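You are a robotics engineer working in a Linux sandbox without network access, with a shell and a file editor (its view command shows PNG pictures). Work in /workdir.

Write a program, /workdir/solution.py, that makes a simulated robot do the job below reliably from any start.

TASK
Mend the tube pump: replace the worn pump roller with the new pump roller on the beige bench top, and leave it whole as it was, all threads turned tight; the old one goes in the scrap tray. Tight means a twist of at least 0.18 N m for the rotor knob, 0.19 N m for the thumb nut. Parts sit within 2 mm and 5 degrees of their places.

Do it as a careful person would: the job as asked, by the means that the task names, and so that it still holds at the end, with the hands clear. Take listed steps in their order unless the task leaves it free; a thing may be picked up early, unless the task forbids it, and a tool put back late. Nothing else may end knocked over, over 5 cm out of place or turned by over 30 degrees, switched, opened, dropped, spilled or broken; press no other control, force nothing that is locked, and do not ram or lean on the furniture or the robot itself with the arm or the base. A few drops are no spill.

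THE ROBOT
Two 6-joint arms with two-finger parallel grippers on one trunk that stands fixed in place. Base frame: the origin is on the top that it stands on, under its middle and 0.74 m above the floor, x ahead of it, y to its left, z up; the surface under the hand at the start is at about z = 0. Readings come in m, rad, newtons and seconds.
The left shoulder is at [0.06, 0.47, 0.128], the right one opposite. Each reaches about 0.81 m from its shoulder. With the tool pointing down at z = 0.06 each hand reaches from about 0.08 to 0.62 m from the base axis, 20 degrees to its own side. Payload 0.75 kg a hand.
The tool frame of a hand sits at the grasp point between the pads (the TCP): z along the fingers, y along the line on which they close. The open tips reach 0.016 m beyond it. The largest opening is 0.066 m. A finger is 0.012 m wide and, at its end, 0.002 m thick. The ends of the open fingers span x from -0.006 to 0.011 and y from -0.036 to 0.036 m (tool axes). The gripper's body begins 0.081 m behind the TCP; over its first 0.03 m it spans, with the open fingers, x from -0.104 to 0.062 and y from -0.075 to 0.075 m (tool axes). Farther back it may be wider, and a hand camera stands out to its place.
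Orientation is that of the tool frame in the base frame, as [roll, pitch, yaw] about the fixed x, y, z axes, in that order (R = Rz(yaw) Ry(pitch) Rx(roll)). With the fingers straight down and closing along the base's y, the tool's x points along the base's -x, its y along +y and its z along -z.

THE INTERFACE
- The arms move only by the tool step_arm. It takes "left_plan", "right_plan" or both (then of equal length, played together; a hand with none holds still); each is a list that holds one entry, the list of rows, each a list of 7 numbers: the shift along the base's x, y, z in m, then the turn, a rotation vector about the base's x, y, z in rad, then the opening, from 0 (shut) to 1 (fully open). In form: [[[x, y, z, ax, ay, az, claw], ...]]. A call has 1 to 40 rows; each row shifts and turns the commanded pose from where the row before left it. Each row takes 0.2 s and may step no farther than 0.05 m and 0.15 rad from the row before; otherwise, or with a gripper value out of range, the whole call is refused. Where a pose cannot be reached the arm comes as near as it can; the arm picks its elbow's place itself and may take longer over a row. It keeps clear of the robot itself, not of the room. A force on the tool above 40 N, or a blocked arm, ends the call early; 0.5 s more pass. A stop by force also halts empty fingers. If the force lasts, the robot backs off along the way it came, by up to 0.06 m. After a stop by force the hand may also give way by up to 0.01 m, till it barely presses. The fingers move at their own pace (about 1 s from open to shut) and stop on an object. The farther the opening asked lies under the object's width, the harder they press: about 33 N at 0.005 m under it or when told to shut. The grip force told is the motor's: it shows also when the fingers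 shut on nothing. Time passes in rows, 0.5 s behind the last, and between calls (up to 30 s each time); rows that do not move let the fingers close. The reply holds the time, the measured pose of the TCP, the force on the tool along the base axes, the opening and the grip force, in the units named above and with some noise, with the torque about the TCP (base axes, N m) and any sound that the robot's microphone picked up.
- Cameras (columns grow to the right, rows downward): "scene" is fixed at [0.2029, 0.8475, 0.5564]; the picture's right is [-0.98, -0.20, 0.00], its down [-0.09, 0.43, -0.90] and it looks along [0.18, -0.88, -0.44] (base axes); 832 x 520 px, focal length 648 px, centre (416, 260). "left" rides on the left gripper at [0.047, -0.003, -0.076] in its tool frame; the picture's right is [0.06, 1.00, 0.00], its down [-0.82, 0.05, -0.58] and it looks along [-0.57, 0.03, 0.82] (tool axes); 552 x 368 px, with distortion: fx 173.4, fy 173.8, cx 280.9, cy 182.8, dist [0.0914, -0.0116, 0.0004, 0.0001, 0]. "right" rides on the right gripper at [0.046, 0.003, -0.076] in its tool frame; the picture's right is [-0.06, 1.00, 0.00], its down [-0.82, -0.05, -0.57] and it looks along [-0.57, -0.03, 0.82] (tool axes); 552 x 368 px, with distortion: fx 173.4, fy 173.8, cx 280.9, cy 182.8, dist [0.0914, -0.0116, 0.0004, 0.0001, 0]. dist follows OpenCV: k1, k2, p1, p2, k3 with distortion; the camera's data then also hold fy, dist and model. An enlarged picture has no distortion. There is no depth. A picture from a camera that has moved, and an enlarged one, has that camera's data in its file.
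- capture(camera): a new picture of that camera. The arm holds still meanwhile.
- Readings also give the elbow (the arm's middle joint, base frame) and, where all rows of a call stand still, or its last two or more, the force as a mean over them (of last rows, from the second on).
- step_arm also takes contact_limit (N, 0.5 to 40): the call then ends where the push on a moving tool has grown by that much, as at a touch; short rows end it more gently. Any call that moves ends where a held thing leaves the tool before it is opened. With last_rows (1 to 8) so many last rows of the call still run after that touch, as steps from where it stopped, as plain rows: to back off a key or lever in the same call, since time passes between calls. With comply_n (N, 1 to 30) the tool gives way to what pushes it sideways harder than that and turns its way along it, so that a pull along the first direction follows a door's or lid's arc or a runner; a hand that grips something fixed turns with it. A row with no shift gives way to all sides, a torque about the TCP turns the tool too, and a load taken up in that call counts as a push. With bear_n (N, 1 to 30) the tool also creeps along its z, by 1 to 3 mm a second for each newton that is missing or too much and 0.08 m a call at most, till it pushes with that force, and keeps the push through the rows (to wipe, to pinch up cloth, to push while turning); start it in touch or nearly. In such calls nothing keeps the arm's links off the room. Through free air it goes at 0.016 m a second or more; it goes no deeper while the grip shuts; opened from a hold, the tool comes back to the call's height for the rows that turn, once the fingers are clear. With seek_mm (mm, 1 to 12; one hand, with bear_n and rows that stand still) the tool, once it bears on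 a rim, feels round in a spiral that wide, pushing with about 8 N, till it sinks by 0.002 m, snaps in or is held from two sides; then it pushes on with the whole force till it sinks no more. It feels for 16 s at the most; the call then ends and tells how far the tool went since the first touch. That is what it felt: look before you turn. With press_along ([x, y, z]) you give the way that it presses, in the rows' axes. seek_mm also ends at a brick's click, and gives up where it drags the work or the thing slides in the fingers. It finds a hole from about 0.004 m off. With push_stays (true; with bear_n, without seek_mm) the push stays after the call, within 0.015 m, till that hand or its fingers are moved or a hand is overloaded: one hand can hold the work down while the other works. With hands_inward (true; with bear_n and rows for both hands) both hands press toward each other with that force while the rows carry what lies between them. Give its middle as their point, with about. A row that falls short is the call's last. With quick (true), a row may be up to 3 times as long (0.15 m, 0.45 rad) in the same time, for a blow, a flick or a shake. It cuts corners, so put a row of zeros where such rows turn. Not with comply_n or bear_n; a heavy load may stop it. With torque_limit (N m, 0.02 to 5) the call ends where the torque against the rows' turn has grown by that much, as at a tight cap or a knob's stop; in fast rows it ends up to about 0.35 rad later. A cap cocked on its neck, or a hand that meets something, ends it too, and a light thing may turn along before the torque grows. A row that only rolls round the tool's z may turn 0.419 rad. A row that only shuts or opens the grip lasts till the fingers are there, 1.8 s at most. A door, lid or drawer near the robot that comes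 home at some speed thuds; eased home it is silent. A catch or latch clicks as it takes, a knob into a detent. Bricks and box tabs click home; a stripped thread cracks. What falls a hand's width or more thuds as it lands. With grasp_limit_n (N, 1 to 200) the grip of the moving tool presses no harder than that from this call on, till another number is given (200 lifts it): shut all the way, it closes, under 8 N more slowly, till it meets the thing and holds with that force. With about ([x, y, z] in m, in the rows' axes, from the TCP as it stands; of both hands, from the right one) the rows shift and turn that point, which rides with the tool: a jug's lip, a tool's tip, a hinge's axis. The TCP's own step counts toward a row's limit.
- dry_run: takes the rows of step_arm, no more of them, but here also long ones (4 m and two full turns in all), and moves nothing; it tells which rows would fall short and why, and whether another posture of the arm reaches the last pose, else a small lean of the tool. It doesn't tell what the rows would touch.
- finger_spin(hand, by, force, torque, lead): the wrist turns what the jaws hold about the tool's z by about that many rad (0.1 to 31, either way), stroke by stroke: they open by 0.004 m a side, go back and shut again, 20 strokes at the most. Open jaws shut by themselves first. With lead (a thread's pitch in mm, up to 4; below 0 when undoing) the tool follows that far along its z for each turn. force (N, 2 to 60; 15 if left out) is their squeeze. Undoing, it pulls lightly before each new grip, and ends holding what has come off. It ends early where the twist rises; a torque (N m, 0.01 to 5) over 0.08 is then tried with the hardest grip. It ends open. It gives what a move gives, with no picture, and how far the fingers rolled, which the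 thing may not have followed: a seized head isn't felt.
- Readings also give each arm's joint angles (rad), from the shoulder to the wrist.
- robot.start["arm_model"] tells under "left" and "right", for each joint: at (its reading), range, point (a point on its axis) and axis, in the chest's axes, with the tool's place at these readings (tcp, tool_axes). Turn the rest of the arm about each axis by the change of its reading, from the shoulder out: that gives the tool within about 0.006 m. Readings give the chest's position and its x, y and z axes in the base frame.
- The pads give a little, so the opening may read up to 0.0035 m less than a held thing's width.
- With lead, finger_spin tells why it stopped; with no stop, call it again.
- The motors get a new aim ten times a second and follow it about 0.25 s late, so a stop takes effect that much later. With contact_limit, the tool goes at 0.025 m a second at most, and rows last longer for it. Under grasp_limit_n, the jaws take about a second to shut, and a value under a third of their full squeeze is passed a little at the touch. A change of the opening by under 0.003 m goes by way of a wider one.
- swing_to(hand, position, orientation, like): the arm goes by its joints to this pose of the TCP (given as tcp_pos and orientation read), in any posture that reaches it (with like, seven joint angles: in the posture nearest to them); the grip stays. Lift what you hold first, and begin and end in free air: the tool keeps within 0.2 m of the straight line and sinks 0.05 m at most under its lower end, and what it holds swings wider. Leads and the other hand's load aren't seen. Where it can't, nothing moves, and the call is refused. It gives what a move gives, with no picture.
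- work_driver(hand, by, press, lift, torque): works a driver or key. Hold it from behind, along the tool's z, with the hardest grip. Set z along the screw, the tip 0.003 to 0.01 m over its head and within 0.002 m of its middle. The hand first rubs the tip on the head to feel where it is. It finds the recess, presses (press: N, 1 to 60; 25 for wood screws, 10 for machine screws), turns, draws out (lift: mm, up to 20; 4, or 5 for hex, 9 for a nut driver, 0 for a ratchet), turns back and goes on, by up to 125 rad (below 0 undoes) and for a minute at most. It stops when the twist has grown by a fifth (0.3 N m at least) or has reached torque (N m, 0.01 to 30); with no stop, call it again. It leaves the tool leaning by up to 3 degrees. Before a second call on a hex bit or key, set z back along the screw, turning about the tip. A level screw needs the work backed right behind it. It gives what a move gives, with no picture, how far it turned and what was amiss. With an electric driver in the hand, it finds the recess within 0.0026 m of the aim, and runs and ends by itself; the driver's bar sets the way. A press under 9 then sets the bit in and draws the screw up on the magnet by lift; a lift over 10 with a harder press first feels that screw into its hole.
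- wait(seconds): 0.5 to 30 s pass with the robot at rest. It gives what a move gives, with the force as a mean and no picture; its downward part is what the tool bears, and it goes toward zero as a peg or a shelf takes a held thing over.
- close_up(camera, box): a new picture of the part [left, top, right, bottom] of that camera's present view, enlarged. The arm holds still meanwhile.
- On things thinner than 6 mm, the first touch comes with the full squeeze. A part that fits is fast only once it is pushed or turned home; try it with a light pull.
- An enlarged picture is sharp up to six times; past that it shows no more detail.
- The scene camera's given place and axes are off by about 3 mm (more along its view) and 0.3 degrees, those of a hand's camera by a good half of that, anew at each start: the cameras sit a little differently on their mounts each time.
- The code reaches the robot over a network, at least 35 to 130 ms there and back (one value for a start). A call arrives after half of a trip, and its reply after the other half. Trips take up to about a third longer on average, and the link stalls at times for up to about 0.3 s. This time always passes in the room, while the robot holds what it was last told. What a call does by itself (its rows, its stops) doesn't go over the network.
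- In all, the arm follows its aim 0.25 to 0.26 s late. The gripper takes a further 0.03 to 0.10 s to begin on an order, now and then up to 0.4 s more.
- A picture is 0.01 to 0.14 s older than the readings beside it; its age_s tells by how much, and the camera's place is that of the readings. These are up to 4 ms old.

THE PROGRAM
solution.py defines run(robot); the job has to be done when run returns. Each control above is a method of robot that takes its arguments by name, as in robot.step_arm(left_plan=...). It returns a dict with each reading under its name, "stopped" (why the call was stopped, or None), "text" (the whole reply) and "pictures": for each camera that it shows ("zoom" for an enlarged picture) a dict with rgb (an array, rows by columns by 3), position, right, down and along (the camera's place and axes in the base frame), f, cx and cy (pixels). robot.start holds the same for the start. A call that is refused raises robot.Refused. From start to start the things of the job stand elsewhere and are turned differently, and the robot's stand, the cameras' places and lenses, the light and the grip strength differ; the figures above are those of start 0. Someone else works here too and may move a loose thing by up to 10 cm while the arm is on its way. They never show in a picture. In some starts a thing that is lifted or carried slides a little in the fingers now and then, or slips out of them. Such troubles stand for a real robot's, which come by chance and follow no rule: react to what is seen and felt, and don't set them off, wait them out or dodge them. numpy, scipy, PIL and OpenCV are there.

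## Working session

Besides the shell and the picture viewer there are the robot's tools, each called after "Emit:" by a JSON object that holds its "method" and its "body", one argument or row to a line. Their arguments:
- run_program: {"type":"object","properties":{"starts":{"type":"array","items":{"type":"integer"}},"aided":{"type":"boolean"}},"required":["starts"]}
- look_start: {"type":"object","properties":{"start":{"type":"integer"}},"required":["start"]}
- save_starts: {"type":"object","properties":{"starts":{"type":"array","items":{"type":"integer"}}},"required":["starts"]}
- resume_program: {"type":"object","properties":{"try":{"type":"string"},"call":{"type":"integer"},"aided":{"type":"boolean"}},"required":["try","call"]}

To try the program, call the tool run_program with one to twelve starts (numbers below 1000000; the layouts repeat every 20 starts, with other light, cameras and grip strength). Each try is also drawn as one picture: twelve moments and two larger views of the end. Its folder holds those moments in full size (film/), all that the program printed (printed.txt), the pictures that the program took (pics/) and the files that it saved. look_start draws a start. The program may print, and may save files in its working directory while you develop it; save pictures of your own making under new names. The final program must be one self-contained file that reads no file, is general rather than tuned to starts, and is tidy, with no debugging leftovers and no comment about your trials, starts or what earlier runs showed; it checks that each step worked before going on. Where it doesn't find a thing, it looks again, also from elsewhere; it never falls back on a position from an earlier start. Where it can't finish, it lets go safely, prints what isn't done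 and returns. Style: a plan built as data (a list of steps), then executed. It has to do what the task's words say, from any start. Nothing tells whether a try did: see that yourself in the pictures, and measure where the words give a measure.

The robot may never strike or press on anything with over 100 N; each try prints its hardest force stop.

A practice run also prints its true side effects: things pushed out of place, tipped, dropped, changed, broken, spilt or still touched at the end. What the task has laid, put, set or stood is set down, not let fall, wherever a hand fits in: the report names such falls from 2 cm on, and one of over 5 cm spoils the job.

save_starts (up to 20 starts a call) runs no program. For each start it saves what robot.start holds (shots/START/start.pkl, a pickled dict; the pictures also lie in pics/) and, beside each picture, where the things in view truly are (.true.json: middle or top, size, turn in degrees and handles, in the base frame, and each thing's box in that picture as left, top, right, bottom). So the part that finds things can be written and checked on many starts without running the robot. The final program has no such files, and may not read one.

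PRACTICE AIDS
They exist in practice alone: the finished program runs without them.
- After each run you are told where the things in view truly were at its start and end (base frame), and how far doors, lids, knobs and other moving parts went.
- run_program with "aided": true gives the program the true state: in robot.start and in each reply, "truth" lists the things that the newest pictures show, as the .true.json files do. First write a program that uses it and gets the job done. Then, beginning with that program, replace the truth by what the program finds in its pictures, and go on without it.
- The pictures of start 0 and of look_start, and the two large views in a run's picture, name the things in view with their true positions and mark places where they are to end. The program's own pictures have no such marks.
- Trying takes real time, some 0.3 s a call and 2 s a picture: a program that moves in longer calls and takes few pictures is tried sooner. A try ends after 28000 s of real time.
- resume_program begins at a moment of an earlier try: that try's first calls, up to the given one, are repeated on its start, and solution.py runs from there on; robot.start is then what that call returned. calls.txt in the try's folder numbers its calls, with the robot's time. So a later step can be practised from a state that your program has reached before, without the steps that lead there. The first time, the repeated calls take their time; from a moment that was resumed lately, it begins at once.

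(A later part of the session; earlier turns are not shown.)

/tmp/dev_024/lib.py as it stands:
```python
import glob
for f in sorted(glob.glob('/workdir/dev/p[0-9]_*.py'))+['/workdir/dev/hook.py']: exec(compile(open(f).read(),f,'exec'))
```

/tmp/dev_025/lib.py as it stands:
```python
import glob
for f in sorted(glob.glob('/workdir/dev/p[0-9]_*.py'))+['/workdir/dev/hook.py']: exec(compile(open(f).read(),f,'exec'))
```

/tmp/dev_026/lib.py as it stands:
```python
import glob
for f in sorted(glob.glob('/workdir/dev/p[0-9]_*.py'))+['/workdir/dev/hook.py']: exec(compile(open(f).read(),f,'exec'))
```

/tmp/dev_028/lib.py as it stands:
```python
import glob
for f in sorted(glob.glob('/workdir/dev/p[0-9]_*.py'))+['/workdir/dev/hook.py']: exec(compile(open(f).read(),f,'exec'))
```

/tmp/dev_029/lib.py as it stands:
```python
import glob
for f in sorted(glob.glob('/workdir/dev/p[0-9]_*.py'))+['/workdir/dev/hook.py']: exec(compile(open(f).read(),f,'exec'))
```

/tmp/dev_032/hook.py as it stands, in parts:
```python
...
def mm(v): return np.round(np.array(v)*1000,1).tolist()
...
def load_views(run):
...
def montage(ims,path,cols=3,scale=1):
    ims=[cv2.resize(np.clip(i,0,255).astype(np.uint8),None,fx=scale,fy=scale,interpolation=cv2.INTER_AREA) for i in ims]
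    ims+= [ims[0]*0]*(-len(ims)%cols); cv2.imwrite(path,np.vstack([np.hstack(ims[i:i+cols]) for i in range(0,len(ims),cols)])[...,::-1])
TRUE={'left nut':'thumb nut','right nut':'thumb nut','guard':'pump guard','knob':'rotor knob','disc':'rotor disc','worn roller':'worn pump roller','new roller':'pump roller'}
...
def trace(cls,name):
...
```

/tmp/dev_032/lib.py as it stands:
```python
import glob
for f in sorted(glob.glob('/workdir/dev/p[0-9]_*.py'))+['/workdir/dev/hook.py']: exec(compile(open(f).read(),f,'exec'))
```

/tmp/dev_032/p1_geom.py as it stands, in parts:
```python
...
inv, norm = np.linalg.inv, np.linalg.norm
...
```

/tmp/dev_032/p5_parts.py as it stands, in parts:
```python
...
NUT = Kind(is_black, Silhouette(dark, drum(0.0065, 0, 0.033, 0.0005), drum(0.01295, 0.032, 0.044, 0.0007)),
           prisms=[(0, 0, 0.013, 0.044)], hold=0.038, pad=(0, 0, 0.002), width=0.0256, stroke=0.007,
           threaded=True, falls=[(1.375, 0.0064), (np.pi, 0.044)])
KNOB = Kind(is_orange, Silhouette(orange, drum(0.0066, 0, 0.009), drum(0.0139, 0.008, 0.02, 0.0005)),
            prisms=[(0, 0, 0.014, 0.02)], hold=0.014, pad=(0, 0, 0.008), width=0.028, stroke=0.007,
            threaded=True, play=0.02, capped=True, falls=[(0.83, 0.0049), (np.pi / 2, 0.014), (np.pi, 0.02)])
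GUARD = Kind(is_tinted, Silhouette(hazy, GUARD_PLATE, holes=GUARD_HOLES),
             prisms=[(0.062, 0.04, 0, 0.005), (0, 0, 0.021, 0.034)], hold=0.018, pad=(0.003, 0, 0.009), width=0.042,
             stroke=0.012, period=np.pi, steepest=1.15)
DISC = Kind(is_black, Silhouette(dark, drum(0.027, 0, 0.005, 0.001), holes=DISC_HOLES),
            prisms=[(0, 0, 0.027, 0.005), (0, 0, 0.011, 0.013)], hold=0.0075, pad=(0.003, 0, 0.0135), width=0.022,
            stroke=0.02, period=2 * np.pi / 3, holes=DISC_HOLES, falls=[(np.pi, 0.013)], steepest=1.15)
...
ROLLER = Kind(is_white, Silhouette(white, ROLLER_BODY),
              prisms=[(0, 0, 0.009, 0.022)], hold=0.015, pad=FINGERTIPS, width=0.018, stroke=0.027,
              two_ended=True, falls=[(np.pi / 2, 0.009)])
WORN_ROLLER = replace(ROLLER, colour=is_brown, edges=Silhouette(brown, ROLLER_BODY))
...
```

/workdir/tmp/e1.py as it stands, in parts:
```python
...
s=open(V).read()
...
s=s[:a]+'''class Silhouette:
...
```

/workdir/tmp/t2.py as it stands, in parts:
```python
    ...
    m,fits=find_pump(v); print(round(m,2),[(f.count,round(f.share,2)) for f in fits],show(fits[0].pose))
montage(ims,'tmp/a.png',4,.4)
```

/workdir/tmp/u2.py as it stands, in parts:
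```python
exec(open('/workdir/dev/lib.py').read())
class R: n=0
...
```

```bash
cd /workdir; cat > tmp/w1.py <<'E'
exec(open('/workdir/dev/lib.py').read())
import sys
KINDS=dict(nut=NUT,disc=DISC,roller=ROLLER,worn=WORN_ROLLER,knob=KNOB,guard=GUARD)
ims=[]; cache={}
for a in sys.argv[1:]:
    run,i,k=a.split(':'); run='runs/'+run.replace('_','_start')
    vs=cache.setdefault(run,None) or load_views(run); cache[run]=vs
    v=vs[int(i)]; im=cv2.resize(np.clip(v.rgb,0,255).astype(np.uint8),None,fx=2,fy=2,interpolation=cv2.INTER_CUBIC)
    cv2.putText(im,a,(10,40),0,1.3,(255,255,0),3)
    print(a,'cam',mm(v.camera[:3,3]),[(t['name'],mm(t['centre']),t['tilt']) for t in v.truth or [] if k[:3] in t['name']])
    ims.append(im)
montage(ims,'tmp/a.png',3,.5)
E
python3 tmp/w1.py 032_260:27:nut 032_260:28:nut 032_269:109:disc 032_274:66:roller 032_274:67:roller 032_268:206:disc; grep "v109 \|v206 " runs/032_start269/trace.txt runs/032_start268/trace.txt | cut -c1-150 | head -30; grep "v28 " runs/032_start260/trace.txt | head; grep -n "LANDED disc" -A200 runs/032_start269/trace.txt | head -0; grep "v67 " runs/032_start274/trace.txt | head -30
```

```text
032_260:27:nut cam [150.6, 111.3, 163.6] [('thumb nut', [178.0, 75.0, 74.0], 2), ('thumb nut', [320.0, 0.0, 134.0], 0)]
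032_260:28:nut cam [153.6, 109.2, 146.8] [('thumb nut', [166.0, 38.0, 11.0], 79), ('thumb nut', [320.0, 0.0, 134.0], 0)]
032_269:109:disc cam [445.9, 150.3, 237.1] [('rotor disc', [393.0, 176.0, 7.0], 0)]
032_274:66:roller cam [313.2, 226.9, 213.9] [('pump roller', [317.0, 160.0, 11.0], 0), ('pump roller', [329.0, 34.0, 87.0], 0), ('worn pump roller', [330.0, -215.0, 15.0], 0)]
032_274:67:roller cam [319.3, 224.2, 131.6] [('pump roller', [259.0, 159.0, 11.0], 0), ('pump roller', [329.0, 34.0, 87.0], 0), ('worn pump roller', [330.0, -215.0, 15.0], 0)]
032_268:206:disc cam [219.5, 160.4, 76.7] [('rotor disc', [310.0, 158.0, 7.0], 180)]
runs/032_start269/trace.txt:      v109 fit_resting 0.53/72 moved [2.5, 1.9, 3.8] [0.1, 0.1, -0.3]
runs/032_start269/trace.txt:      v206 fit_resting 0.85/126 moved [1.8, -2.8, 2.3] [-0.0, 0.1, 0.4]
runs/032_start268/trace.txt:      v206 fit_resting 0.40/71 moved [-2.4, -4.2, 0.2] [0.1, -0.1, -2.7]
runs/032_start268/trace.txt:      v206 fit_resting 0.12/20 moved [0.2, -1.0, 2.6] [-0.0, -0.0, -0.1]
runs/032_start268/trace.txt:      v206 fit_resting 0.11/20 moved [0.8, -1.3, 2.1] [-0.1, 0.0, -0.2]
runs/032_start268/trace.txt:      v206 fit_resting 0.11/19 moved [0.4, -1.1, 2.5] [0.0, -0.1, 0.7]
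runs/032_start268/trace.txt:      v206 fit_resting 0.10/17 moved [0.7, -1.2, 2.4] [-0.0, -0.1, 0.1]
runs/032_start268/trace.txt:      v206 fit_resting 0.10/18 moved [0.6, -1.2, 2.3] [0.0, -0.0, -0.6]
runs/032_start268/trace.txt:      v206 fit_resting 0.11/20 moved [0.1, -1.0, 2.8] [-0.0, -0.1, 1.0]
runs/032_start268/trace.txt:      v206 fit_resting 0.11/19 moved [0.6, -1.2, 2.4] [-0.0, -0.0, 0.3]
runs/032_start268/trace.txt:      v206 fit_resting 0.10/18 moved [0.3, -1.0, 2.5] [0.0, -0.0, 0.1]
runs/032_start268/trace.txt:      v206 fit_resting 0.10/18 moved [0.5, -1.2, 2.5] [0.0, -0.1, -1.0]
runs/032_start268/trace.txt:      v206 fit_resting 0.09/23 moved [-6.9, 1.3, 9.2] [0.4, -0.6, -26.4]
runs/032_start268/trace.txt:      v206 fit_resting 0.13/13 moved [-14.0, 1.8, -2.0] [-0.0, 0.0, -0.1]
runs/032_start268/trace.txt:      v206 fit_resting 0.10/10 moved [-13.8, 2.6, -1.8] [-0.0, 0.0, 0.1]
runs/032_start268/trace.txt:      v206 fit_resting 0.13/13 moved [-13.4, 2.8, -2.1] [0.0, 0.1, 0.2]
runs/032_start268/trace.txt:      v206 fit_resting 0.13/13 moved [-13.8, 2.4, -2.1] [-0.0, 0.1, 0.0]
runs/032_start268/trace.txt:      v206 fit_resting 0.11/11 moved [-13.7, 1.4, -2.2] [0.0, 0.1, -0.1]
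runs/032_start268/trace.txt:      v206 fit_resting 0.15/15 moved [-13.8, 2.3, -1.9] [-0.0, 0.0, -0.1]
runs/032_start268/trace.txt:      v206 fit_resting 0.10/10 moved [-13.5, 2.8, -2.0] [0.0, 0.1, 0.2]
runs/032_start268/trace.txt:      v206 fit_resting 0.11/11 moved [-13.9, 1.4, -2.1] [-0.0, 0.1, 0.1]
runs/032_start268/trace.txt:      v206 fit_resting 0.14/14 moved [-13.5, 4.3, -2.1] [0.0, 0.1, -0.2]
runs/032_start268/trace.txt:      v206 fit_resting 0.16/13 moved [10.9, 0.8, 2.9] [0.2, 0.1, -0.4]
      v28 fit_resting 0.02/2 moved [-1.5, 3.3, -0.1] [-0.0, -0.0, -0.0]
      v28 fit_resting 0.18/13 moved [-5.3, -1.8, -0.1] [0.0, -0.0, -0.0]
      v28 fit_resting 0.17/14 moved [-0.9, -2.0, -0.1] [0.0, 0.0, 5.7]
      v28 fit_resting 0.14/8 moved [-9.5, -3.3, -0.0] [0.0, -0.0, 4.3]
      v28 fit_resting 0.05/5 moved [-5.2, -5.0, 0.1] [0.0, 0.0, 3.3]
      v28 fit_resting 0.29/31 moved [3.5, -5.0, 0.3] [-0.0, 0.0, 12.6]
      v28 fit_resting 0.28/30 moved [3.5, -5.0, 0.2] [0.0, -0.0, -16.7]
      v28 fit_resting 0.07/9 moved [-8.5, 7.8, -0.4] [-0.0, 0.0, 7.9]
      v28 fit_resting 0.29/24 moved [-4.5, -1.7, 0.4] [-0.0, 0.0, 14.1]
      v28 fit_resting 0.26/25 moved [-0.4, -1.1, 0.6] [0.0, -0.0, -15.7]
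      v67 fit_resting 0.00/0 moved [0.0, 0.0, 0.0] [0.0, 0.0, 0.0]
      v67 fit_resting 0.33/17 moved [-7.3, -3.6, 0.3] [0.0, 0.0, -0.0]
      v67 fit_resting 0.06/4 moved [0.0, 2.7, 0.2] [-0.0, -0.0, -5.8]
      v67 fit_resting 0.59/30 moved [-5.3, -1.4, 0.2] [-0.0, -0.0, 26.8]
      v67 fit_resting 0.63/32 moved [-5.4, -1.5, 0.1] [0.0, -0.0, -2.8]
      v67 fit_resting 0.35/18 moved [-5.3, -1.5, 0.1] [-0.0, -0.0, -16.1]
      v67 fit_resting 0.11/7 moved [-0.5, -2.6, 0.3] [-0.0, -0.0, -12.5]
      v67 fit_resting 0.10/8 moved [4.6, -1.9, -0.1] [0.0, -0.0, -4.3]
      v67 fit_resting 0.06/4 moved [0.0, 2.7, 0.2] [-0.0, -0.0, -5.8]
      v67 fit_resting 0.59/30 moved [-5.3, -1.4, 0.2] [-0.0, -0.0, 26.8]
      v67 fit_resting 0.63/32 moved [-5.4, -1.5, 0.1] [0.0, -0.0, -2.8]
      v67 fit_resting 0.35/18 moved [-5.3, -1.5, 0.1] [-0.0, -0.0, -16.1]
      v67 fit_resting 0.11/7 moved [-0.5, -2.6, 0.3] [-0.0, -0.0, -12.5]
      v67 fit_resting 0.10/8 moved [4.6, -1.9, -0.1] [0.0, -0.0, -4.3]
```

View /workdir/tmp/a.png

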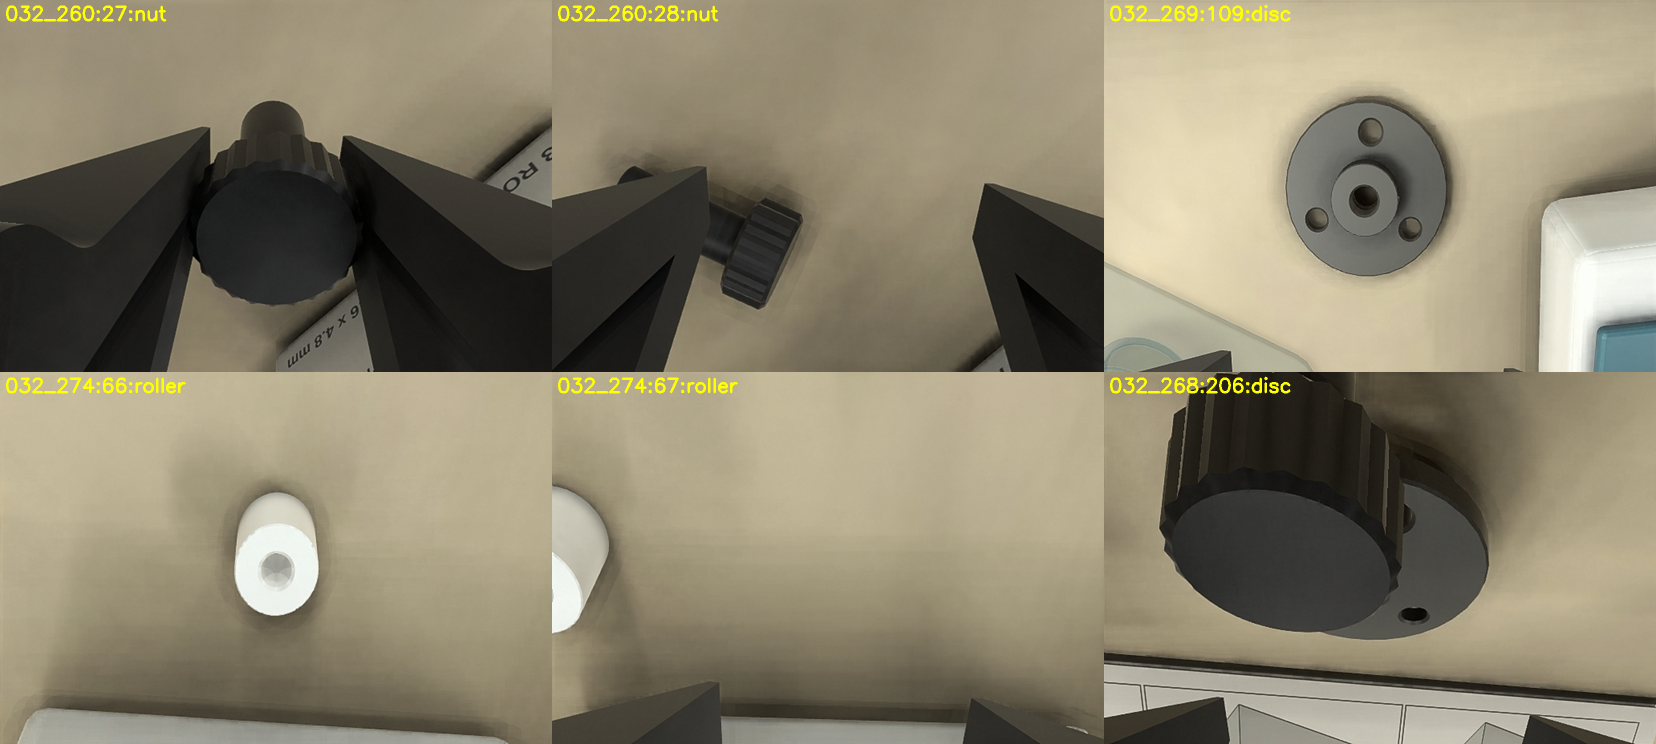

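```bash
cd /workdir; f(){ grep -v "^      v[0-9]* fit_resting 0\.[0-3]" runs/032_start$1/trace.txt | grep -m$5 -B$3 -A$4 "$2" | cut -c1-190; echo; }; f 267 "^Trouble: the worn" 5 0 4; f 261 "^Trouble: the .* hand" 5 0 4; f 268 "^Trouble: the right" 5 0 2; grep -n "best_grip(worn" -A6 runs/032_start268/trace.txt | tail -24 | cut -c1-190
```

```text
[440-440 t702] best_grip(worn roller) 0.7947 left [-1.5, 2.6, 27.0] tilt [0.0, 0.0] yaw -60.0
      v107 fit_resting 0.82/80 moved [-3.1, -0.7, 0.4] [0.4, 0.2, -0.0]
[442-444 t733] close_in(left worn roller)  F[-0.0, 2.0, 0.0] gap 29.3
[440-453 t746] pick(worn roller) RAISED Trouble the worn roller is not between the fingers
[440-453 t746] stand_up(worn roller) RAISED Trouble the worn roller is not between the fingers
Trouble: the worn roller is not between the fingers
--
[521-521 t889] best_grip(worn roller) 0.6187 left [2.9, 0.8, 27.0] tilt [0.0, 0.0] yaw -165.0
      v134 fit_resting 0.77/75 moved [-3.2, -0.6, 0.0] [0.5, 0.1, 0.0]
[523-525 t920] close_in(left worn roller)  F[-1.0, 3.0, 0.0] gap 28.8
[521-531 t931] pick(worn roller) RAISED Trouble the worn roller is not between the fingers
[521-531 t931] stand_up(worn roller) RAISED Trouble the worn roller is not between the fingers
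Trouble: the worn roller is not between the fingers
--
[599-599 t1074] best_grip(worn roller) 0.6044 left [-1.5, -2.6, 27.0] tilt [0.0, 0.0] yaw 60.0
      v161 fit_resting 0.78/75 moved [-3.4, -0.8, 0.3] [0.5, 0.2, 0.0]
[601-603 t1107] close_in(left worn roller)  F[-0.0, 1.0, 0.0] gap 28.8
[599-607 t1116] pick(worn roller) RAISED Trouble the worn roller is not between the fingers
[599-607 t1116] stand_up(worn roller) RAISED Trouble the worn roller is not between the fingers
Trouble: the worn roller is not between the fingers
--
[677-677 t1266] best_grip(worn roller) 0.5915 left [2.9, -0.8, 27.0] tilt [0.0, 0.0] yaw 165.0
      v188 fit_resting 0.75/72 moved [-3.3, -0.8, -0.0] [0.5, 0.1, 0.0]
[679-681 t1297] close_in(left worn roller)  F[-0.0, 0.0, 1.0] gap 28.7
[677-687 t1308] pick(worn roller) RAISED Trouble the worn roller is not between the fingers
[677-687 t1308] stand_up(worn roller) RAISED Trouble the worn roller is not between the fingers
Trouble: the worn roller is not between the fingers

[550-550 t1073] best_grip(worn roller) 7.7854 left [-5.2, 9.1, 21.5] tilt [19.9, -34.5] yaw -60.0
      v153 fit_resting 0.84/95 moved [-2.1, -0.7, -1.0] [0.0, 0.1, 1.5]
[551-553 t1109] close_in(left worn roller)  F[-0.0, 2.0, 0.0] gap 28.9
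[550-564 t1120] pick(worn roller) RAISED Trouble the left hand is held up
[550-564 t1120] stand_up(worn roller) RAISED Trouble the left hand is held up
Trouble: the left hand is held up
--
[660-660 t1392] best_grip(worn roller) 8.2725 right [2.7, -10.1, 21.5] tilt [-10.3, 38.5] yaw 105.0
      v195 fit_resting 0.83/90 moved [-1.3, 1.8, 1.3] [-0.0, 0.0, 1.6]
[662-664 t1433] close_in(right worn roller)  F[-0.0, 0.0, 1.0] gap 28.9
[660-671 t1440] pick(worn roller) RAISED Trouble the right hand is held up
[660-671 t1440] stand_up(worn roller) RAISED Trouble the right hand is held up
Trouble: the right hand is held up
--
[734-734 t1571] best_grip(worn roller) 5.3349 left [-5.1, -5.1, 25.1] tilt [30.8, 30.8] yaw -135.0
      v223 fit_resting 0.82/98 moved [-3.0, 0.1, -0.8] [0.1, 0.1, 1.4]
[735-737 t1610] close_in(left worn roller)  F[0.0, 1.0, 1.0] gap 29.5
[734-748 t1621] pick(worn roller) RAISED Trouble the left hand is held up
[734-748 t1621] stand_up(worn roller) RAISED Trouble the left hand is held up
Trouble: the left hand is held up
--
[813-813 t1762] best_grip(worn roller) 6.2772 right [-6.6, -3.8, 24.8] tilt [39.0, 22.5] yaw -150.0
      v251 fit_resting 0.98/130 moved [-1.4, 2.1, 0.9] [0.0, 0.4, 2.5]
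[815-817 t1805] close_in(right worn roller)  F[0.0, 0.0, 0.0] gap 28.9
[813-825 t1813] pick(worn roller) RAISED Trouble the right hand is held up
[813-825 t1813] stand_up(worn roller) RAISED Trouble the right hand is held up
Trouble: the right hand is held up

      v107 fit_resting 0.83/122 moved [-0.6, -1.7, -0.2] [0.1, 0.0, -0.0]
[474-476 t795] close_in(right worn roller)  F[0.0, 0.0, 2.0] gap 28.8
   ! 478 stopped in row 2 (right hand): the force on the tool changed by as much as was asked; the commanded pose now lies on the row's line, as far along as the tool got stopped in row 2 (r
[472-478 t799] pick(worn roller) RAISED Trouble the right arm stopped: stopped in row 2 (right hand): the force on the tool changed by as much as was asked; the commanded pose now lies on th
[472-478 t799] stand_up(worn roller) RAISED Trouble the right arm stopped: stopped in row 2 (right hand): the force on the tool changed by as much as was asked; the commanded pose now lies o
Trouble: the right arm stopped: stopped in row 2 (right hand): the force on the tool changed by as much as was asked; the commanded pose now lies on the row's line, as far along as the tool 
--
      v134 fit_resting 0.85/90 moved [-0.2, -1.6, -0.5] [-0.1, -0.0, 0.3]
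[546-548 t978] close_in(right worn roller)  F[-0.0, 0.0, 1.0] gap 28.2
   ! 550 stopped in row 2 (right hand): the force on the tool changed by as much as was asked; the commanded pose now lies on the row's line, as far along as the tool got stopped in row 2 (r
[543-550 t981] pick(worn roller) RAISED Trouble the right arm stopped: stopped in row 2 (right hand): the force on the tool changed by as much as was asked; the commanded pose now lies on th
[543-550 t981] stand_up(worn roller) RAISED Trouble the right arm stopped: stopped in row 2 (right hand): the force on the tool changed by as much as was asked; the commanded pose now lies o
Trouble: the right arm stopped: stopped in row 2 (right hand): the force on the tool changed by as much as was asked; the commanded pose now lies on the row's line, as far along as the tool 

566-[614-616 t1149] close_in(left worn roller)  F[-1.0, 4.0, 0.0] gap 28.7
567-[623-629 t1164] comes_up(left) True F[-0.0, 6.0, -1.0] gap 16.7
568-      v162 fit_held 0.98/96 moved [0.7, 0.8, 1.0] [2.4, -0.8, 0.0]
569-      v162 fit_held 0.98/96 moved [-0.0, 0.0, -0.0] [0.3, -0.0, -0.0]
570-[613-631 t1166] pick(worn roller) left
--
580:[645-645 t1184] best_grip(worn roller) 1.7712 left [7.2, -7.2, 21.9] tilt [-27.1, 27.1] yaw 135.0
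581:[645-645 t1184] best_grip(worn roller) 2.1089 left [-7.2, -7.2, 21.9] tilt [27.0, 27.0] yaw 45.0
582:[645-645 t1184] best_grip(worn roller) 1.7712 left [7.2, -7.2, 21.9] tilt [-27.1, 27.1] yaw 135.0
583-      v166 fit_resting 1.00/109 moved [-0.9, 0.5, -0.4] [-0.1, 0.1, -0.2]
584-[647-648 t1223] sight(left worn roller) True F[1.0, 0.0, 1.0] gap 38.0
585-      v167 fit_held 1.00/85 moved [-0.6, 0.9, -0.4] [0.2, -0.2, 0.0]
586-      v167 fit_held 1.00/85 moved [-0.0, 0.0, -0.1] [-0.0, -0.0, -0.0]
587-[645-654 t1231] pick(worn roller) left
588-[654-654 t1231] parking_spot(left worn roller) [216.0, 120.0, 0.0] tilt [0.0, 0.0] yaw -150.2 F[-0.0, -0.0, -2.0] gap 16.7
--
597:[667-667 t1249] best_grip(worn roller) 1.5762 right [0.1, -0.0, 27.4] tilt [-13.7, 3.7] yaw -15.0
598:[667-667 t1249] best_grip(worn roller) 1.5762 right [0.1, -0.0, 27.4] tilt [-13.7, 3.7] yaw -15.0
599-      v171 fit_resting 1.00/84 moved [1.1, 0.8, -2.0] [0.1, -0.2, 0.0]
600-[671-672 t1272] sight(right worn roller) True F[-2.0, -6.0, -2.0] gap 38.0
601-      v172 fit_resting 0.99/102 moved [0.1, -0.5, -0.4] [0.0, 0.1, -0.0]
602-[673-674 t1273] sight(right worn roller) True F[-2.0, -6.0, 0.0] gap 38.0
603-      v173 fit_held 0.99/78 moved [-0.3, 0.4, 0.3] [0.3, 0.5, -0.0]
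604-      v173 fit_held 0.97/77 moved [0.0, -0.0, 0.1] [0.1, 0.4, -0.0]
```

```bash
cd /workdir; python3 tmp/w1.py 032_267:104:worn 032_267:106:worn 032_261:149:worn 032_261:152:worn 032_268:104:worn 032_268:106:worn 032_274:101:roller 032_261:77:disc 032_265:181:knob
```

```text
032_267:104:worn cam [201.7, 63.7, 386.7] [('worn pump roller', [309.0, 41.0, 87.0], 180)]
032_267:106:worn cam [228.2, -227.1, 389.7] [('worn pump roller', [309.0, 41.0, 87.0], 180)]
032_261:149:worn cam [237.2, -88.0, 392.4] [('worn pump roller', [358.0, -16.0, 85.0], 90)]
032_261:152:worn cam [172.6, 177.4, 394.3] [('worn pump roller', [358.0, -16.0, 85.0], 90)]
032_268:104:worn cam [165.6, 30.6, 383.3] [('worn pump roller', [238.0, -15.0, 81.0], 90)]
032_268:106:worn cam [193.9, 329.9, 399.2] [('worn pump roller', [238.0, -15.0, 81.0], 90)]
032_274:101:roller cam [237.5, -17.2, 293.4] [('pump roller', [304.0, 64.0, 85.0], 89), ('pump roller', [329.0, 34.0, 87.0], 0), ('pump roller', [330.0, 66.0, 87.0], 0), ('worn pump roller', [330.0, -215.0, 15.0], 0)]
032_261:77:disc cam [220.6, -296.0, 397.5] [('rotor disc', [325.0, -193.0, 11.0], 180)]
032_265:181:knob cam [208.9, 124.1, 202.3] [('rotor knob', [250.0, 106.0, 83.0], 48)]
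```

View /workdir/tmp/a.png

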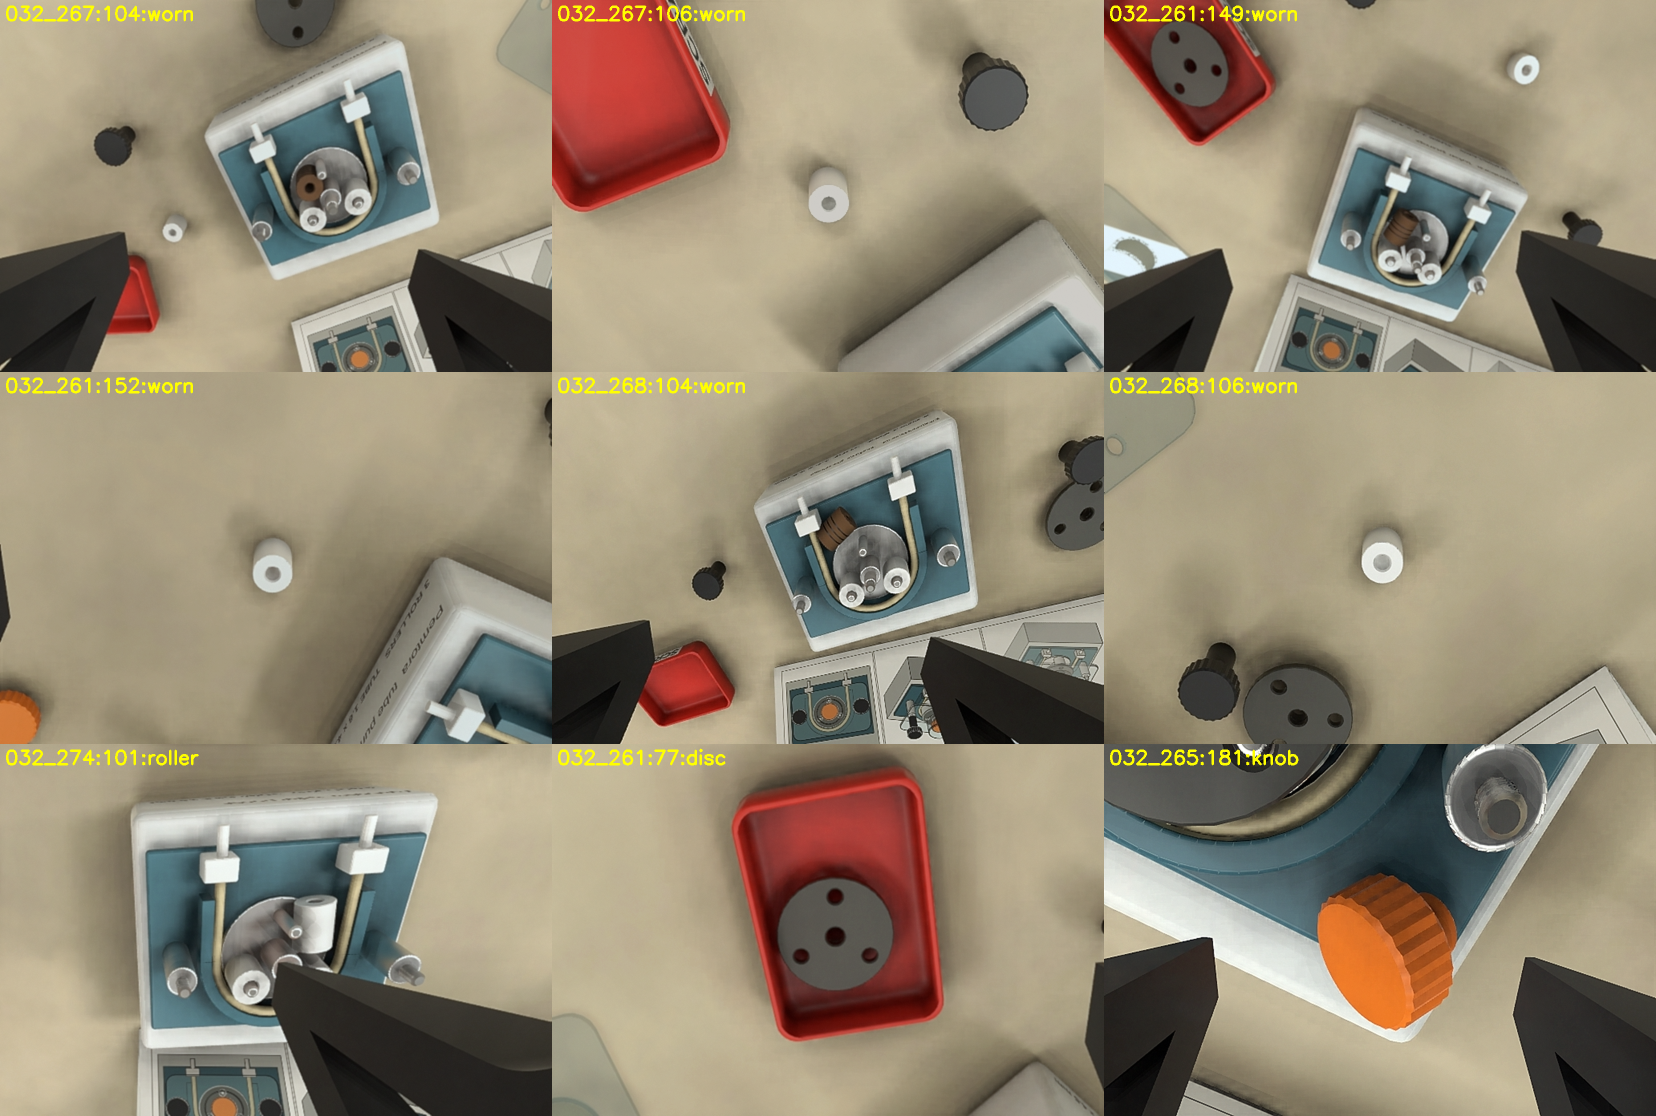

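```bash
cd /workdir; sed -n '/^LANDED new/,$p' runs/032_start274/trace.txt | grep -v "fit_resting 0\.[0-4]\|fit_pump\|nut)\|knob)\|guard)\|disc)" | cut -c1-170 | sed -n 1,75p; echo; sed -n '/^LANDED new/,/^Trouble/p' runs/032_start265/trace.txt | grep -v "fit_resting 0\.[0-4]\|fit_pump\|nut)\|knob)\|guard)\|disc)" | cut -c1-170 | tail -22
```

```text
LANDED new roller [([-11.2, -19.7, 85.0], 89, 6), ([19.2, 4.9, 87.0], 0, -1), ([-12.8, 6.3, 87.0], 0, -1)] views 103
STATE landed1 call 445
      v103 fit_resting 1.00/52 moved [2.2, -2.0, 0.1] [0.1, 0.0, -0.0]
      v104 fit_resting 1.00/52 moved [2.3, -0.1, 0.1] [0.1, 0.1, -0.0]
      v105 fit_resting 1.00/127 moved [3.5, 0.7, 0.7] [-0.0, -0.0, 0.6]
      v106 fit_resting 1.00/53 moved [1.6, -0.7, -0.3] [-0.0, -0.0, 0.0]
      v107 fit_resting 1.00/89 moved [2.4, 2.8, 1.9] [0.2, -0.0, 0.1]
      v108 fit_resting 0.58/26 moved [-5.8, -0.0, -0.0] [-0.0, -0.0, -5.9]
      v108 fit_resting 0.58/26 moved [-5.8, -0.0, -0.0] [-0.0, -0.0, -5.9]
[458-459 t711] sight(right new roller) True F[-2.0, -1.0, -1.0] gap 65.9
[457-459 t711] find(new roller) 
[415-459 t711] look_round() 
STATE look_round_ call 459
===== put_on new roller
[459-459 t711] best_grip(new roller) 1.9826 right [-10.2, -0.0, 21.9] tilt [38.2, 0.0] yaw 0.0
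[459-459 t711] best_grip(new roller) 1.5038 right [7.1, 0.0, 25.1] tilt [-43.5, -0.0] yaw 0.0
[459-459 t711] best_grip(new roller) 1.5038 right [7.1, 0.0, 25.1] tilt [-43.5, -0.0] yaw 0.0
      v109 fit_resting 0.50/67 moved [-3.7, 1.3, 0.4] [-0.0, -0.0, -4.7]
      v109 fit_resting 0.50/67 moved [-3.7, 1.3, 0.4] [-0.0, -0.0, -4.7]
[461-462 t750] sight(right new roller) False F[-0.0, 1.0, 0.0] gap 37.7
[459-462 t750] pick(new roller) RAISED Trouble the new roller is not where it was
[459-462 t750] stand_up(new roller) RAISED Trouble the new roller is not where it was
Trouble: the new roller is not where it was
[462-464 t756] free_hands() 
===== look_round
      v110 calibrate_mount 0.92/88 moved [0.2, 0.0, -0.4] [0.0, -0.0, -0.0]
      v123 fit_resting 1.00/53 moved [-1.7, -0.8, 0.1] [0.1, 0.0, 0.0]
      v124 fit_resting 1.00/52 moved [-1.6, -0.4, -0.0] [0.0, 0.0, -0.0]
      v125 fit_resting 1.00/129 moved [1.6, 9.3, 0.6] [-0.0, -0.0, -0.5]
      v126 fit_resting 1.00/54 moved [-2.0, -0.9, -0.3] [-0.0, 0.0, -0.0]
      v127 fit_resting 1.00/89 moved [1.6, 1.5, 1.8] [0.2, -0.0, 0.1]
[506-507 t831] sight(right new roller) False F[-2.0, -0.0, -2.0] gap 65.7
[508-509 t832] sight(right new roller) False F[-2.0, 0.0, -2.0] gap 65.7
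      climb 0.59 [389.6, -449.2, 32.5]
      v133 search 0.55/57 moved [-1.4, 0.8, -1.0] [5.5, -5.9, 0.1]
[509-517 t844] search(new roller) True
SEARCHED new roller views 134 True astray [501.2, 69.1, 31.2] 103.9
[505-517 t844] find(new roller) 
[464-517 t844] look_round() 
STATE look_round_ call 517
===== put_on new roller
[517-517 t844] best_grip(new roller) 4.5698 right [7.7, 7.7, 9.2] tilt [-39.3, -39.3] yaw 45.0
[517-517 t844] best_grip(new roller) 2.3498 right [-3.7, 3.7, 26.2] tilt [25.4, -25.4] yaw 135.0
[517-517 t844] best_grip(new roller) 2.3498 right [-3.7, 3.7, 26.2] tilt [25.4, -25.4] yaw 135.0
[518-520 t882] close_in(right new roller)  F[0.0, -0.0, 0.0] gap 28.4
[517-529 t891] pick(new roller) RAISED Trouble the new roller is not between the fingers
[517-529 t891] stand_up(new roller) RAISED Trouble the new roller is not between the fingers
Trouble: the new roller is not between the fingers
[529-532 t898] free_hands() 
===== look_round
      v135 calibrate_mount 0.91/87 moved [-0.2, -0.0, 0.3] [0.0, -0.0, -0.0]
      v148 fit_resting 1.00/52 moved [-1.4, -0.7, 0.0] [0.1, 0.0, 0.0]
      v149 fit_resting 1.00/52 moved [-1.6, -0.9, 0.1] [0.1, 0.1, 0.0]
      v150 fit_resting 1.00/129 moved [1.6, 9.8, 0.7] [-0.0, -0.0, 0.3]
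      v151 fit_resting 1.00/53 moved [-1.1, -0.6, -0.3] [-0.0, -0.0, 0.0]
      v152 fit_resting 1.00/89 moved [1.7, 2.7, 2.0] [0.2, -0.0, 0.5]
[574-575 t973] sight(right new roller) False F[-1.0, -1.0, -1.0] gap 65.9
      v154 fit_resting 0.58/26 moved [-5.8, 0.0, -0.0] [-0.0, 0.0, -6.2]
      v154 fit_resting 0.58/26 moved [-5.8, 0.0, -0.0] [-0.0, 0.0, -6.2]
[576-577 t974] sight(right new roller) True F[1.0, 1.0, 3.0] gap 65.9
[573-577 t974] find(new roller) 
[532-577 t974] look_round() 
STATE look_round_ call 577
===== put_on new roller
[577-577 t974] best_grip(new roller) 1.9920 right [-10.2, -0.0, 21.9] tilt [38.2, 0.0] yaw 0.0
[577-577 t974] best_grip(new roller) 1.5165 right [7.2, 0.0, 25.1] tilt [-43.5, -0.0] yaw 0.0
[577-577 t974] best_grip(new roller) 1.5165 right [7.2, 0.0, 25.1] tilt [-43.5, -0.0] yaw 0.0
[579-580 t1015] sight(right new roller) False F[0.0, -0.0, 1.0] gap 37.9
[577-580 t1015] pick(new roller) RAISED Trouble the new roller is not where it was
[577-580 t1015] stand_up(new roller) RAISED Trouble the new roller is not where it was
Trouble: the new roller is not where it was
[580-582 t1020] free_hands() 
Not done: put on new roller; put on disc; put on knob; tighten knob; put on guard; put on left nut; tighten left nut; put on right nut; tighten right nut; stand clear

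      v84 fit_resting 1.00/125 moved [3.1, 0.5, -0.4] [0.1, 0.0, -0.7]
      v85 fit_resting 1.00/52 moved [0.9, -0.4, 0.1] [-0.0, 0.0, -0.0]
      v86 fit_resting 1.00/90 moved [-0.4, 0.2, 0.1] [-0.0, -0.0, 0.1]
[386-387 t630] sight(left new roller) False F[-0.0, 1.0, -2.0] gap 66.0
[388-389 t632] sight(left new roller) False F[-2.0, 1.0, -3.0] gap 66.0
[390-391 t635] sight(left new roller) False F[1.0, -4.0, 1.0] gap 66.0
      climb 0.59 [271.3, 94.3, 67.4]
      v93 search 0.51/55 moved [-2.1, 2.4, -0.1] [-0.6, 3.5, 0.0]
[391-401 t654] search(new roller) True
SEARCHED new roller views 94 True astray [-56.4, 55.2, 63.2] 67.1
[385-401 t654] find(new roller) 
[344-401 t654] look_round() 
STATE look_round_ call 401
===== put_on new roller
[401-401 t654] best_grip(new roller) 10.0141 left [6.3, -3.6, 25.0] tilt [-38.0, 21.9] yaw -30.0
[401-401 t654] best_grip(new roller) 19.1858 left [-8.6, -4.9, 7.6] tilt [45.7, 26.4] yaw -150.0
[401-401 t654] best_grip(new roller) 10.0141 left [6.3, -3.6, 25.0] tilt [-38.0, 21.9] yaw -30.0
[402-404 t693] close_in(left new roller)  F[0.0, 0.0, 1.0] gap 29.0
   ! 406 stopped in row 2 (left hand): the force on the tool changed by as much as was asked; the commanded pose now lies on the row's line, as far along as the tool got 
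[401-406 t697] pick(new roller) RAISED Trouble the left arm stopped: stopped in row 2 (left hand): the force on the tool changed by as much as was asked; the commanded po
[401-406 t697] stand_up(new roller) RAISED Trouble the left arm stopped: stopped in row 2 (left hand): the force on the tool changed by as much as was asked; the commande
Trouble: the left arm stopped: stopped in row 2 (left hand): the force on the tool changed by as much as was asked; the commanded pose now lies on the row's line, as far 
```

```bash
cd /workdir; cat > tmp/w2.py <<'E'
exec(open('/workdir/dev/lib.py').read())
import glob
for run in sorted(glob.glob('runs/032_*')):
    L=open(run+'/trace.txt').read().split('\n'); V=pickle.load(open(run+'/views.pkl','rb'))
    for i,l in enumerate(L):
        m=re.match(r'SEARCHED (.*) views (\d+) (\w+) (\w+) (\[.*\]) ([\d.]+)',l)
        if m:
            ctx=' '.join(L[i-4:i]); c=re.findall(r'climb ([-\d.]+) (\[.*?\])',ctx); s=re.findall(r'search ([\d.]+/\d+)',ctx)
            v=V[int(m[2])-1]; place,pump,_=v['search']
            tr=[t for vv in V[int(m[2])-4:int(m[2])] for t in vv['truth'] or [] if t['name']==TRUE[m[1]]]
            got=np.array(eval(c[-1][1])) if c else np.zeros(3)
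            best=min(tr,key=lambda t:norm(np.array(t['centre'])*1000-got)) if tr else None
            print(run[-3:],m[1],m[3],'score',c[-1][0],'share',s[-1:],'tilt',m[6],'| off',best and round(norm(np.array(best['centre'])*1000-got)),'true tilt',best and best['tilt'],'true from place',best and mm(np.array(best['centre'])-place))
E
python3 tmp/w2.py
```

```text
261 disc False score 0.29 share ['0.42/63'] tilt 0.0 | off 13 true tilt 180 true from place [12.5, -131.9, 11.0]
261 disc True score 0.41 share ['0.73/94'] tilt 64.0 | off 217 true tilt 180 true from place [-40.9, -192.8, 11.0]
261 disc False score 0.34 share ['0.30/60'] tilt 0.0 | off 21 true tilt 180 true from place [-2.1, -0.6, 6.9]
261 disc False score 0.33 share ['0.41/93'] tilt 0.0 | off 245 true tilt 180 true from place [-40.9, -192.7, 11.0]
261 disc False score 0.35 share ['0.41/62'] tilt 0.0 | off 5 true tilt 180 true from place [83.8, -76.9, 6.5]
261 worn roller True score 0.63 share ['0.70/82'] tilt 92.2 | off 8 true tilt 90 true from place [12.7, 20.9, 85.0]
261 disc False score 0.36 share ['0.30/58'] tilt 0.0 | off 21 true tilt 180 true from place [-2.1, -0.6, 6.9]
261 disc False score 0.34 share ['0.28/37'] tilt 0.0 | off 234 true tilt 180 true from place [-40.9, -192.7, 11.0]
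261 disc False score 0.32 share ['0.37/73'] tilt 0.0 | off 15 true tilt 180 true from place [70.0, -103.1, 6.5]
261 worn roller True score 0.65 share ['0.70/81'] tilt 87.8 | off 1 true tilt 89 true from place [-5.2, 3.3, 0.3]
261 worn roller True score 0.64 share ['0.67/77'] tilt 86.5 | off 3 true tilt 89 true from place [-5.9, 0.3, -1.9]
261 worn roller True score 0.64 share ['0.71/82'] tilt 87.6 | off 4 true tilt 89 true from place [-4.0, 3.1, -1.5]
262 knob False score 0.22 share ['0.00/0'] tilt 0.0 | off 645 true tilt 90 true from place [-160.8, 450.7, 14.0]
262 knob False score 0.16 share ['0.43/46'] tilt 0.0 | off 725 true tilt 90 true from place [-231.2, 578.3, -4.0]
262 knob False score 0.22 share ['0.00/0'] tilt 0.0 | off 803 true tilt 90 true from place [-284.5, 666.9, -4.0]
262 knob False score 0.24 share ['0.33/13'] tilt 0.2 | off 627 true tilt 90 true from place [-130.2, 443.3, -98.1]
262 knob False score 0.15 share ['0.19/18'] tilt 0.2 | off 571 true tilt 90 true from place [-225.9, 583.1, -4.0]
262 knob False score 0.22 share ['0.00/0'] tilt 0.2 | off 893 true tilt 90 true from place [-272.6, 677.6, -4.0]
262 knob False score 0.23 share ['0.45/5'] tilt 0.2 | off 533 true tilt 90 true from place [-130.6, 443.1, -97.8]
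262 knob False score 0.22 share ['0.00/0'] tilt 0.2 | off 818 true tilt 90 true from place [-269.8, 680.6, -4.0]
262 knob False score 0.14 share ['0.32/32'] tilt 0.2 | off 727 true tilt 90 true from place [-215.2, 591.7, -4.0]
263 guard True score 0.6 share ['0.82/439'] tilt 49.9 | off 6 true tilt 49 true from place [-2.8, -15.9, 105.0]
263 knob True score 0.98 share ['0.99/149'] tilt 0.0 | off 8 true tilt 0 true from place [19.3, -18.7, 128.0]
263 disc True score 0.57 share ['0.50/181'] tilt 18.6 | off 7 true tilt 20 true from place [19.0, 2.1, 98.0]
264 disc True score 0.75 share ['0.83/210'] tilt 16.4 | off 8 true tilt 18 true from place [72.8, 58.1, 73.0]
265 new roller True score 0.59 share ['0.51/55'] tilt 67.1 | off 63 true tilt 0 true from place [22.4, 7.7, 11.0]
265 knob True score 0.85 share ['0.72/92'] tilt 4.8 | off 3 true tilt 48 true from place [30.8, 1.8, 83.0]
267 worn roller True score 0.56 share ['0.80/82'] tilt 0.8 | off 10 true tilt 180 true from place [-2.3, 30.4, 87.0]
267 worn roller True score 0.57 share ['0.83/86'] tilt 1.4 | off 11 true tilt 180 true from place [7.9, 2.9, 10.5]
267 worn roller True score 0.57 share ['0.83/86'] tilt 1.4 | off 10 true tilt 180 true from place [7.2, 2.7, 10.4]
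267 worn roller True score 0.57 share ['0.85/88'] tilt 178.7 | off 5 true tilt 180 true from place [8.5, 2.8, 10.2]
268 worn roller True score 0.75 share ['0.79/96'] tilt 90.2 | off 8 true tilt 90 true from place [-36.3, 14.9, 81.0]
268 worn roller True score 0.74 share ['0.79/93'] tilt 87.0 | off 8 true tilt 90 true from place [-8.2, 8.4, 0.8]
268 worn roller True score 0.75 share ['0.78/91'] tilt 90.2 | off 8 true tilt 90 true from place [-8.3, 8.1, 1.0]
269 new roller True score 0.63 share ['0.74/77'] tilt 0.4 | off 8 true tilt 0 true from place [-19.2, 32.3, 83.0]
272 guard True score 0.67 share ['0.81/571'] tilt 16.5 | off 3 true tilt 16 true from place [-4.5, -22.4, 144.0]
274 new roller True score 0.59 share ['0.55/57'] tilt 103.9 | off 490 true tilt 0 true from place [-70.6, 494.0, 78.0]
277 guard True score 0.43 share ['0.56/204'] tilt 56.2 | off 65 true tilt 52 true from place [149.2, -2.4, 42.0]
277 guard True score 0.61 share ['0.66/332'] tilt 53.5 | off 6 true tilt 52 true from place [45.9, 14.9, -41.2]
277 guard True score 0.55 share ['0.61/273'] tilt 26.4 | off 5 true tilt 21 true from place [-33.7, -12.6, 33.0]
277 knob True score 1.0 share ['0.99/138'] tilt 1.7 | off 6 true tilt 0 true from place [25.4, -15.9, 99.0]
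```

```bash
cd /workdir; cat > tmp/w3.py <<'E'
exec(open('/workdir/dev/lib.py').read())
import sys,glob
for run in sys.argv[2:]:
    V=pickle.load(open(run+'/views.pkl','rb')); last={}
    for i,v in enumerate(V):
        for t in v['truth'] or []:
            if t['name']==sys.argv[1]:
                key=(np.array(t['centre']),t['yaw'])
                if last and (norm(key[0]-last['k'][0])>.004 or abs(key[1]-last['k'][1])>3): print(run,'views',last['i'],i,'calls',V[last['i']]['n'],v['n'],mm(last['k'][0]),last['k'][1],'->',mm(key[0]),key[1])
                last=dict(k=key,i=i)
E
python3 tmp/w3.py "pump drive" runs/032_* runs/029_* runs/025_*; sed -n '/^SEARCHED guard/,/===== take_off knob/p' runs/032_start263/trace.txt | grep -v "fit_resting 0\.[0-4]\|fit_held" | cut -c1-170
```

```text
runs/032_start263 views 103 104 calls 421 435 [320.0, 50.0, 60.0] -90.0 -> [327.0, 79.0, 60.0] -67.0
runs/032_start264 views 176 177 calls 749 754 [320.0, 0.0, 60.0] -90.0 -> [323.0, -3.0, 60.0] -93.0
runs/025_start50 views 19 21 calls 54 65 [370.0, 0.0, 60.0] -90.0 -> [364.0, 4.0, 60.0] -85.0
SEARCHED guard views 65 True astray [-58.7, -2.9, 105.2] 49.9
[246-259 t399] find(guard) 
      v65 fit_resting 0.87/34 moved [2.0, -3.9, 0.1] [0.0, 0.0, 0.0]
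[260-261 t430] sight(left new roller) True F[-1.0, 2.0, -2.0] gap 66.3
[259-261 t430] find(new roller) 
[211-261 t430] look_round() 
STATE look_round_ call 261
===== take_off guard
[261-261 t430] best_grip(guard) 1.0239 left [-3.9, -0.0, 26.6] tilt [5.8, 0.0] yaw 0.0
      v66 fit_resting 0.80/136 moved [-1.8, -0.1, -1.3] [0.1, -0.0, -0.3]
[262-264 t457] close_in(left guard)  F[0.0, 0.0, 1.0] gap 53.0
[270-278 t469] comes_up(left) True F[-1.0, -0.0, -3.0] gap 41.2
[261-280 t471] pick(guard) left
[280-280 t471] parking_spot(left guard) [288.0, 256.0, 0.0] tilt [0.0, 0.0] yaw 136.0 F[1.0, -1.0, -3.0] gap 41.2
      clutter 0
[285-290 t485] lower(left guard) -0.0014 F[0.0, 2.0, 8.0] gap 41.2
      v70 fit_resting 0.94/165 moved [0.2, 0.6, -0.4] [0.1, 0.0, -0.0]
[293-294 t489] sight(left guard) True F[0.0, 1.0, -2.0] gap 62.2
[282-294 t489] set_down(left guard)  F[0.0, 1.0, -2.0] gap 62.2
STATE take_off_guard call 294
===== take_off knob
```

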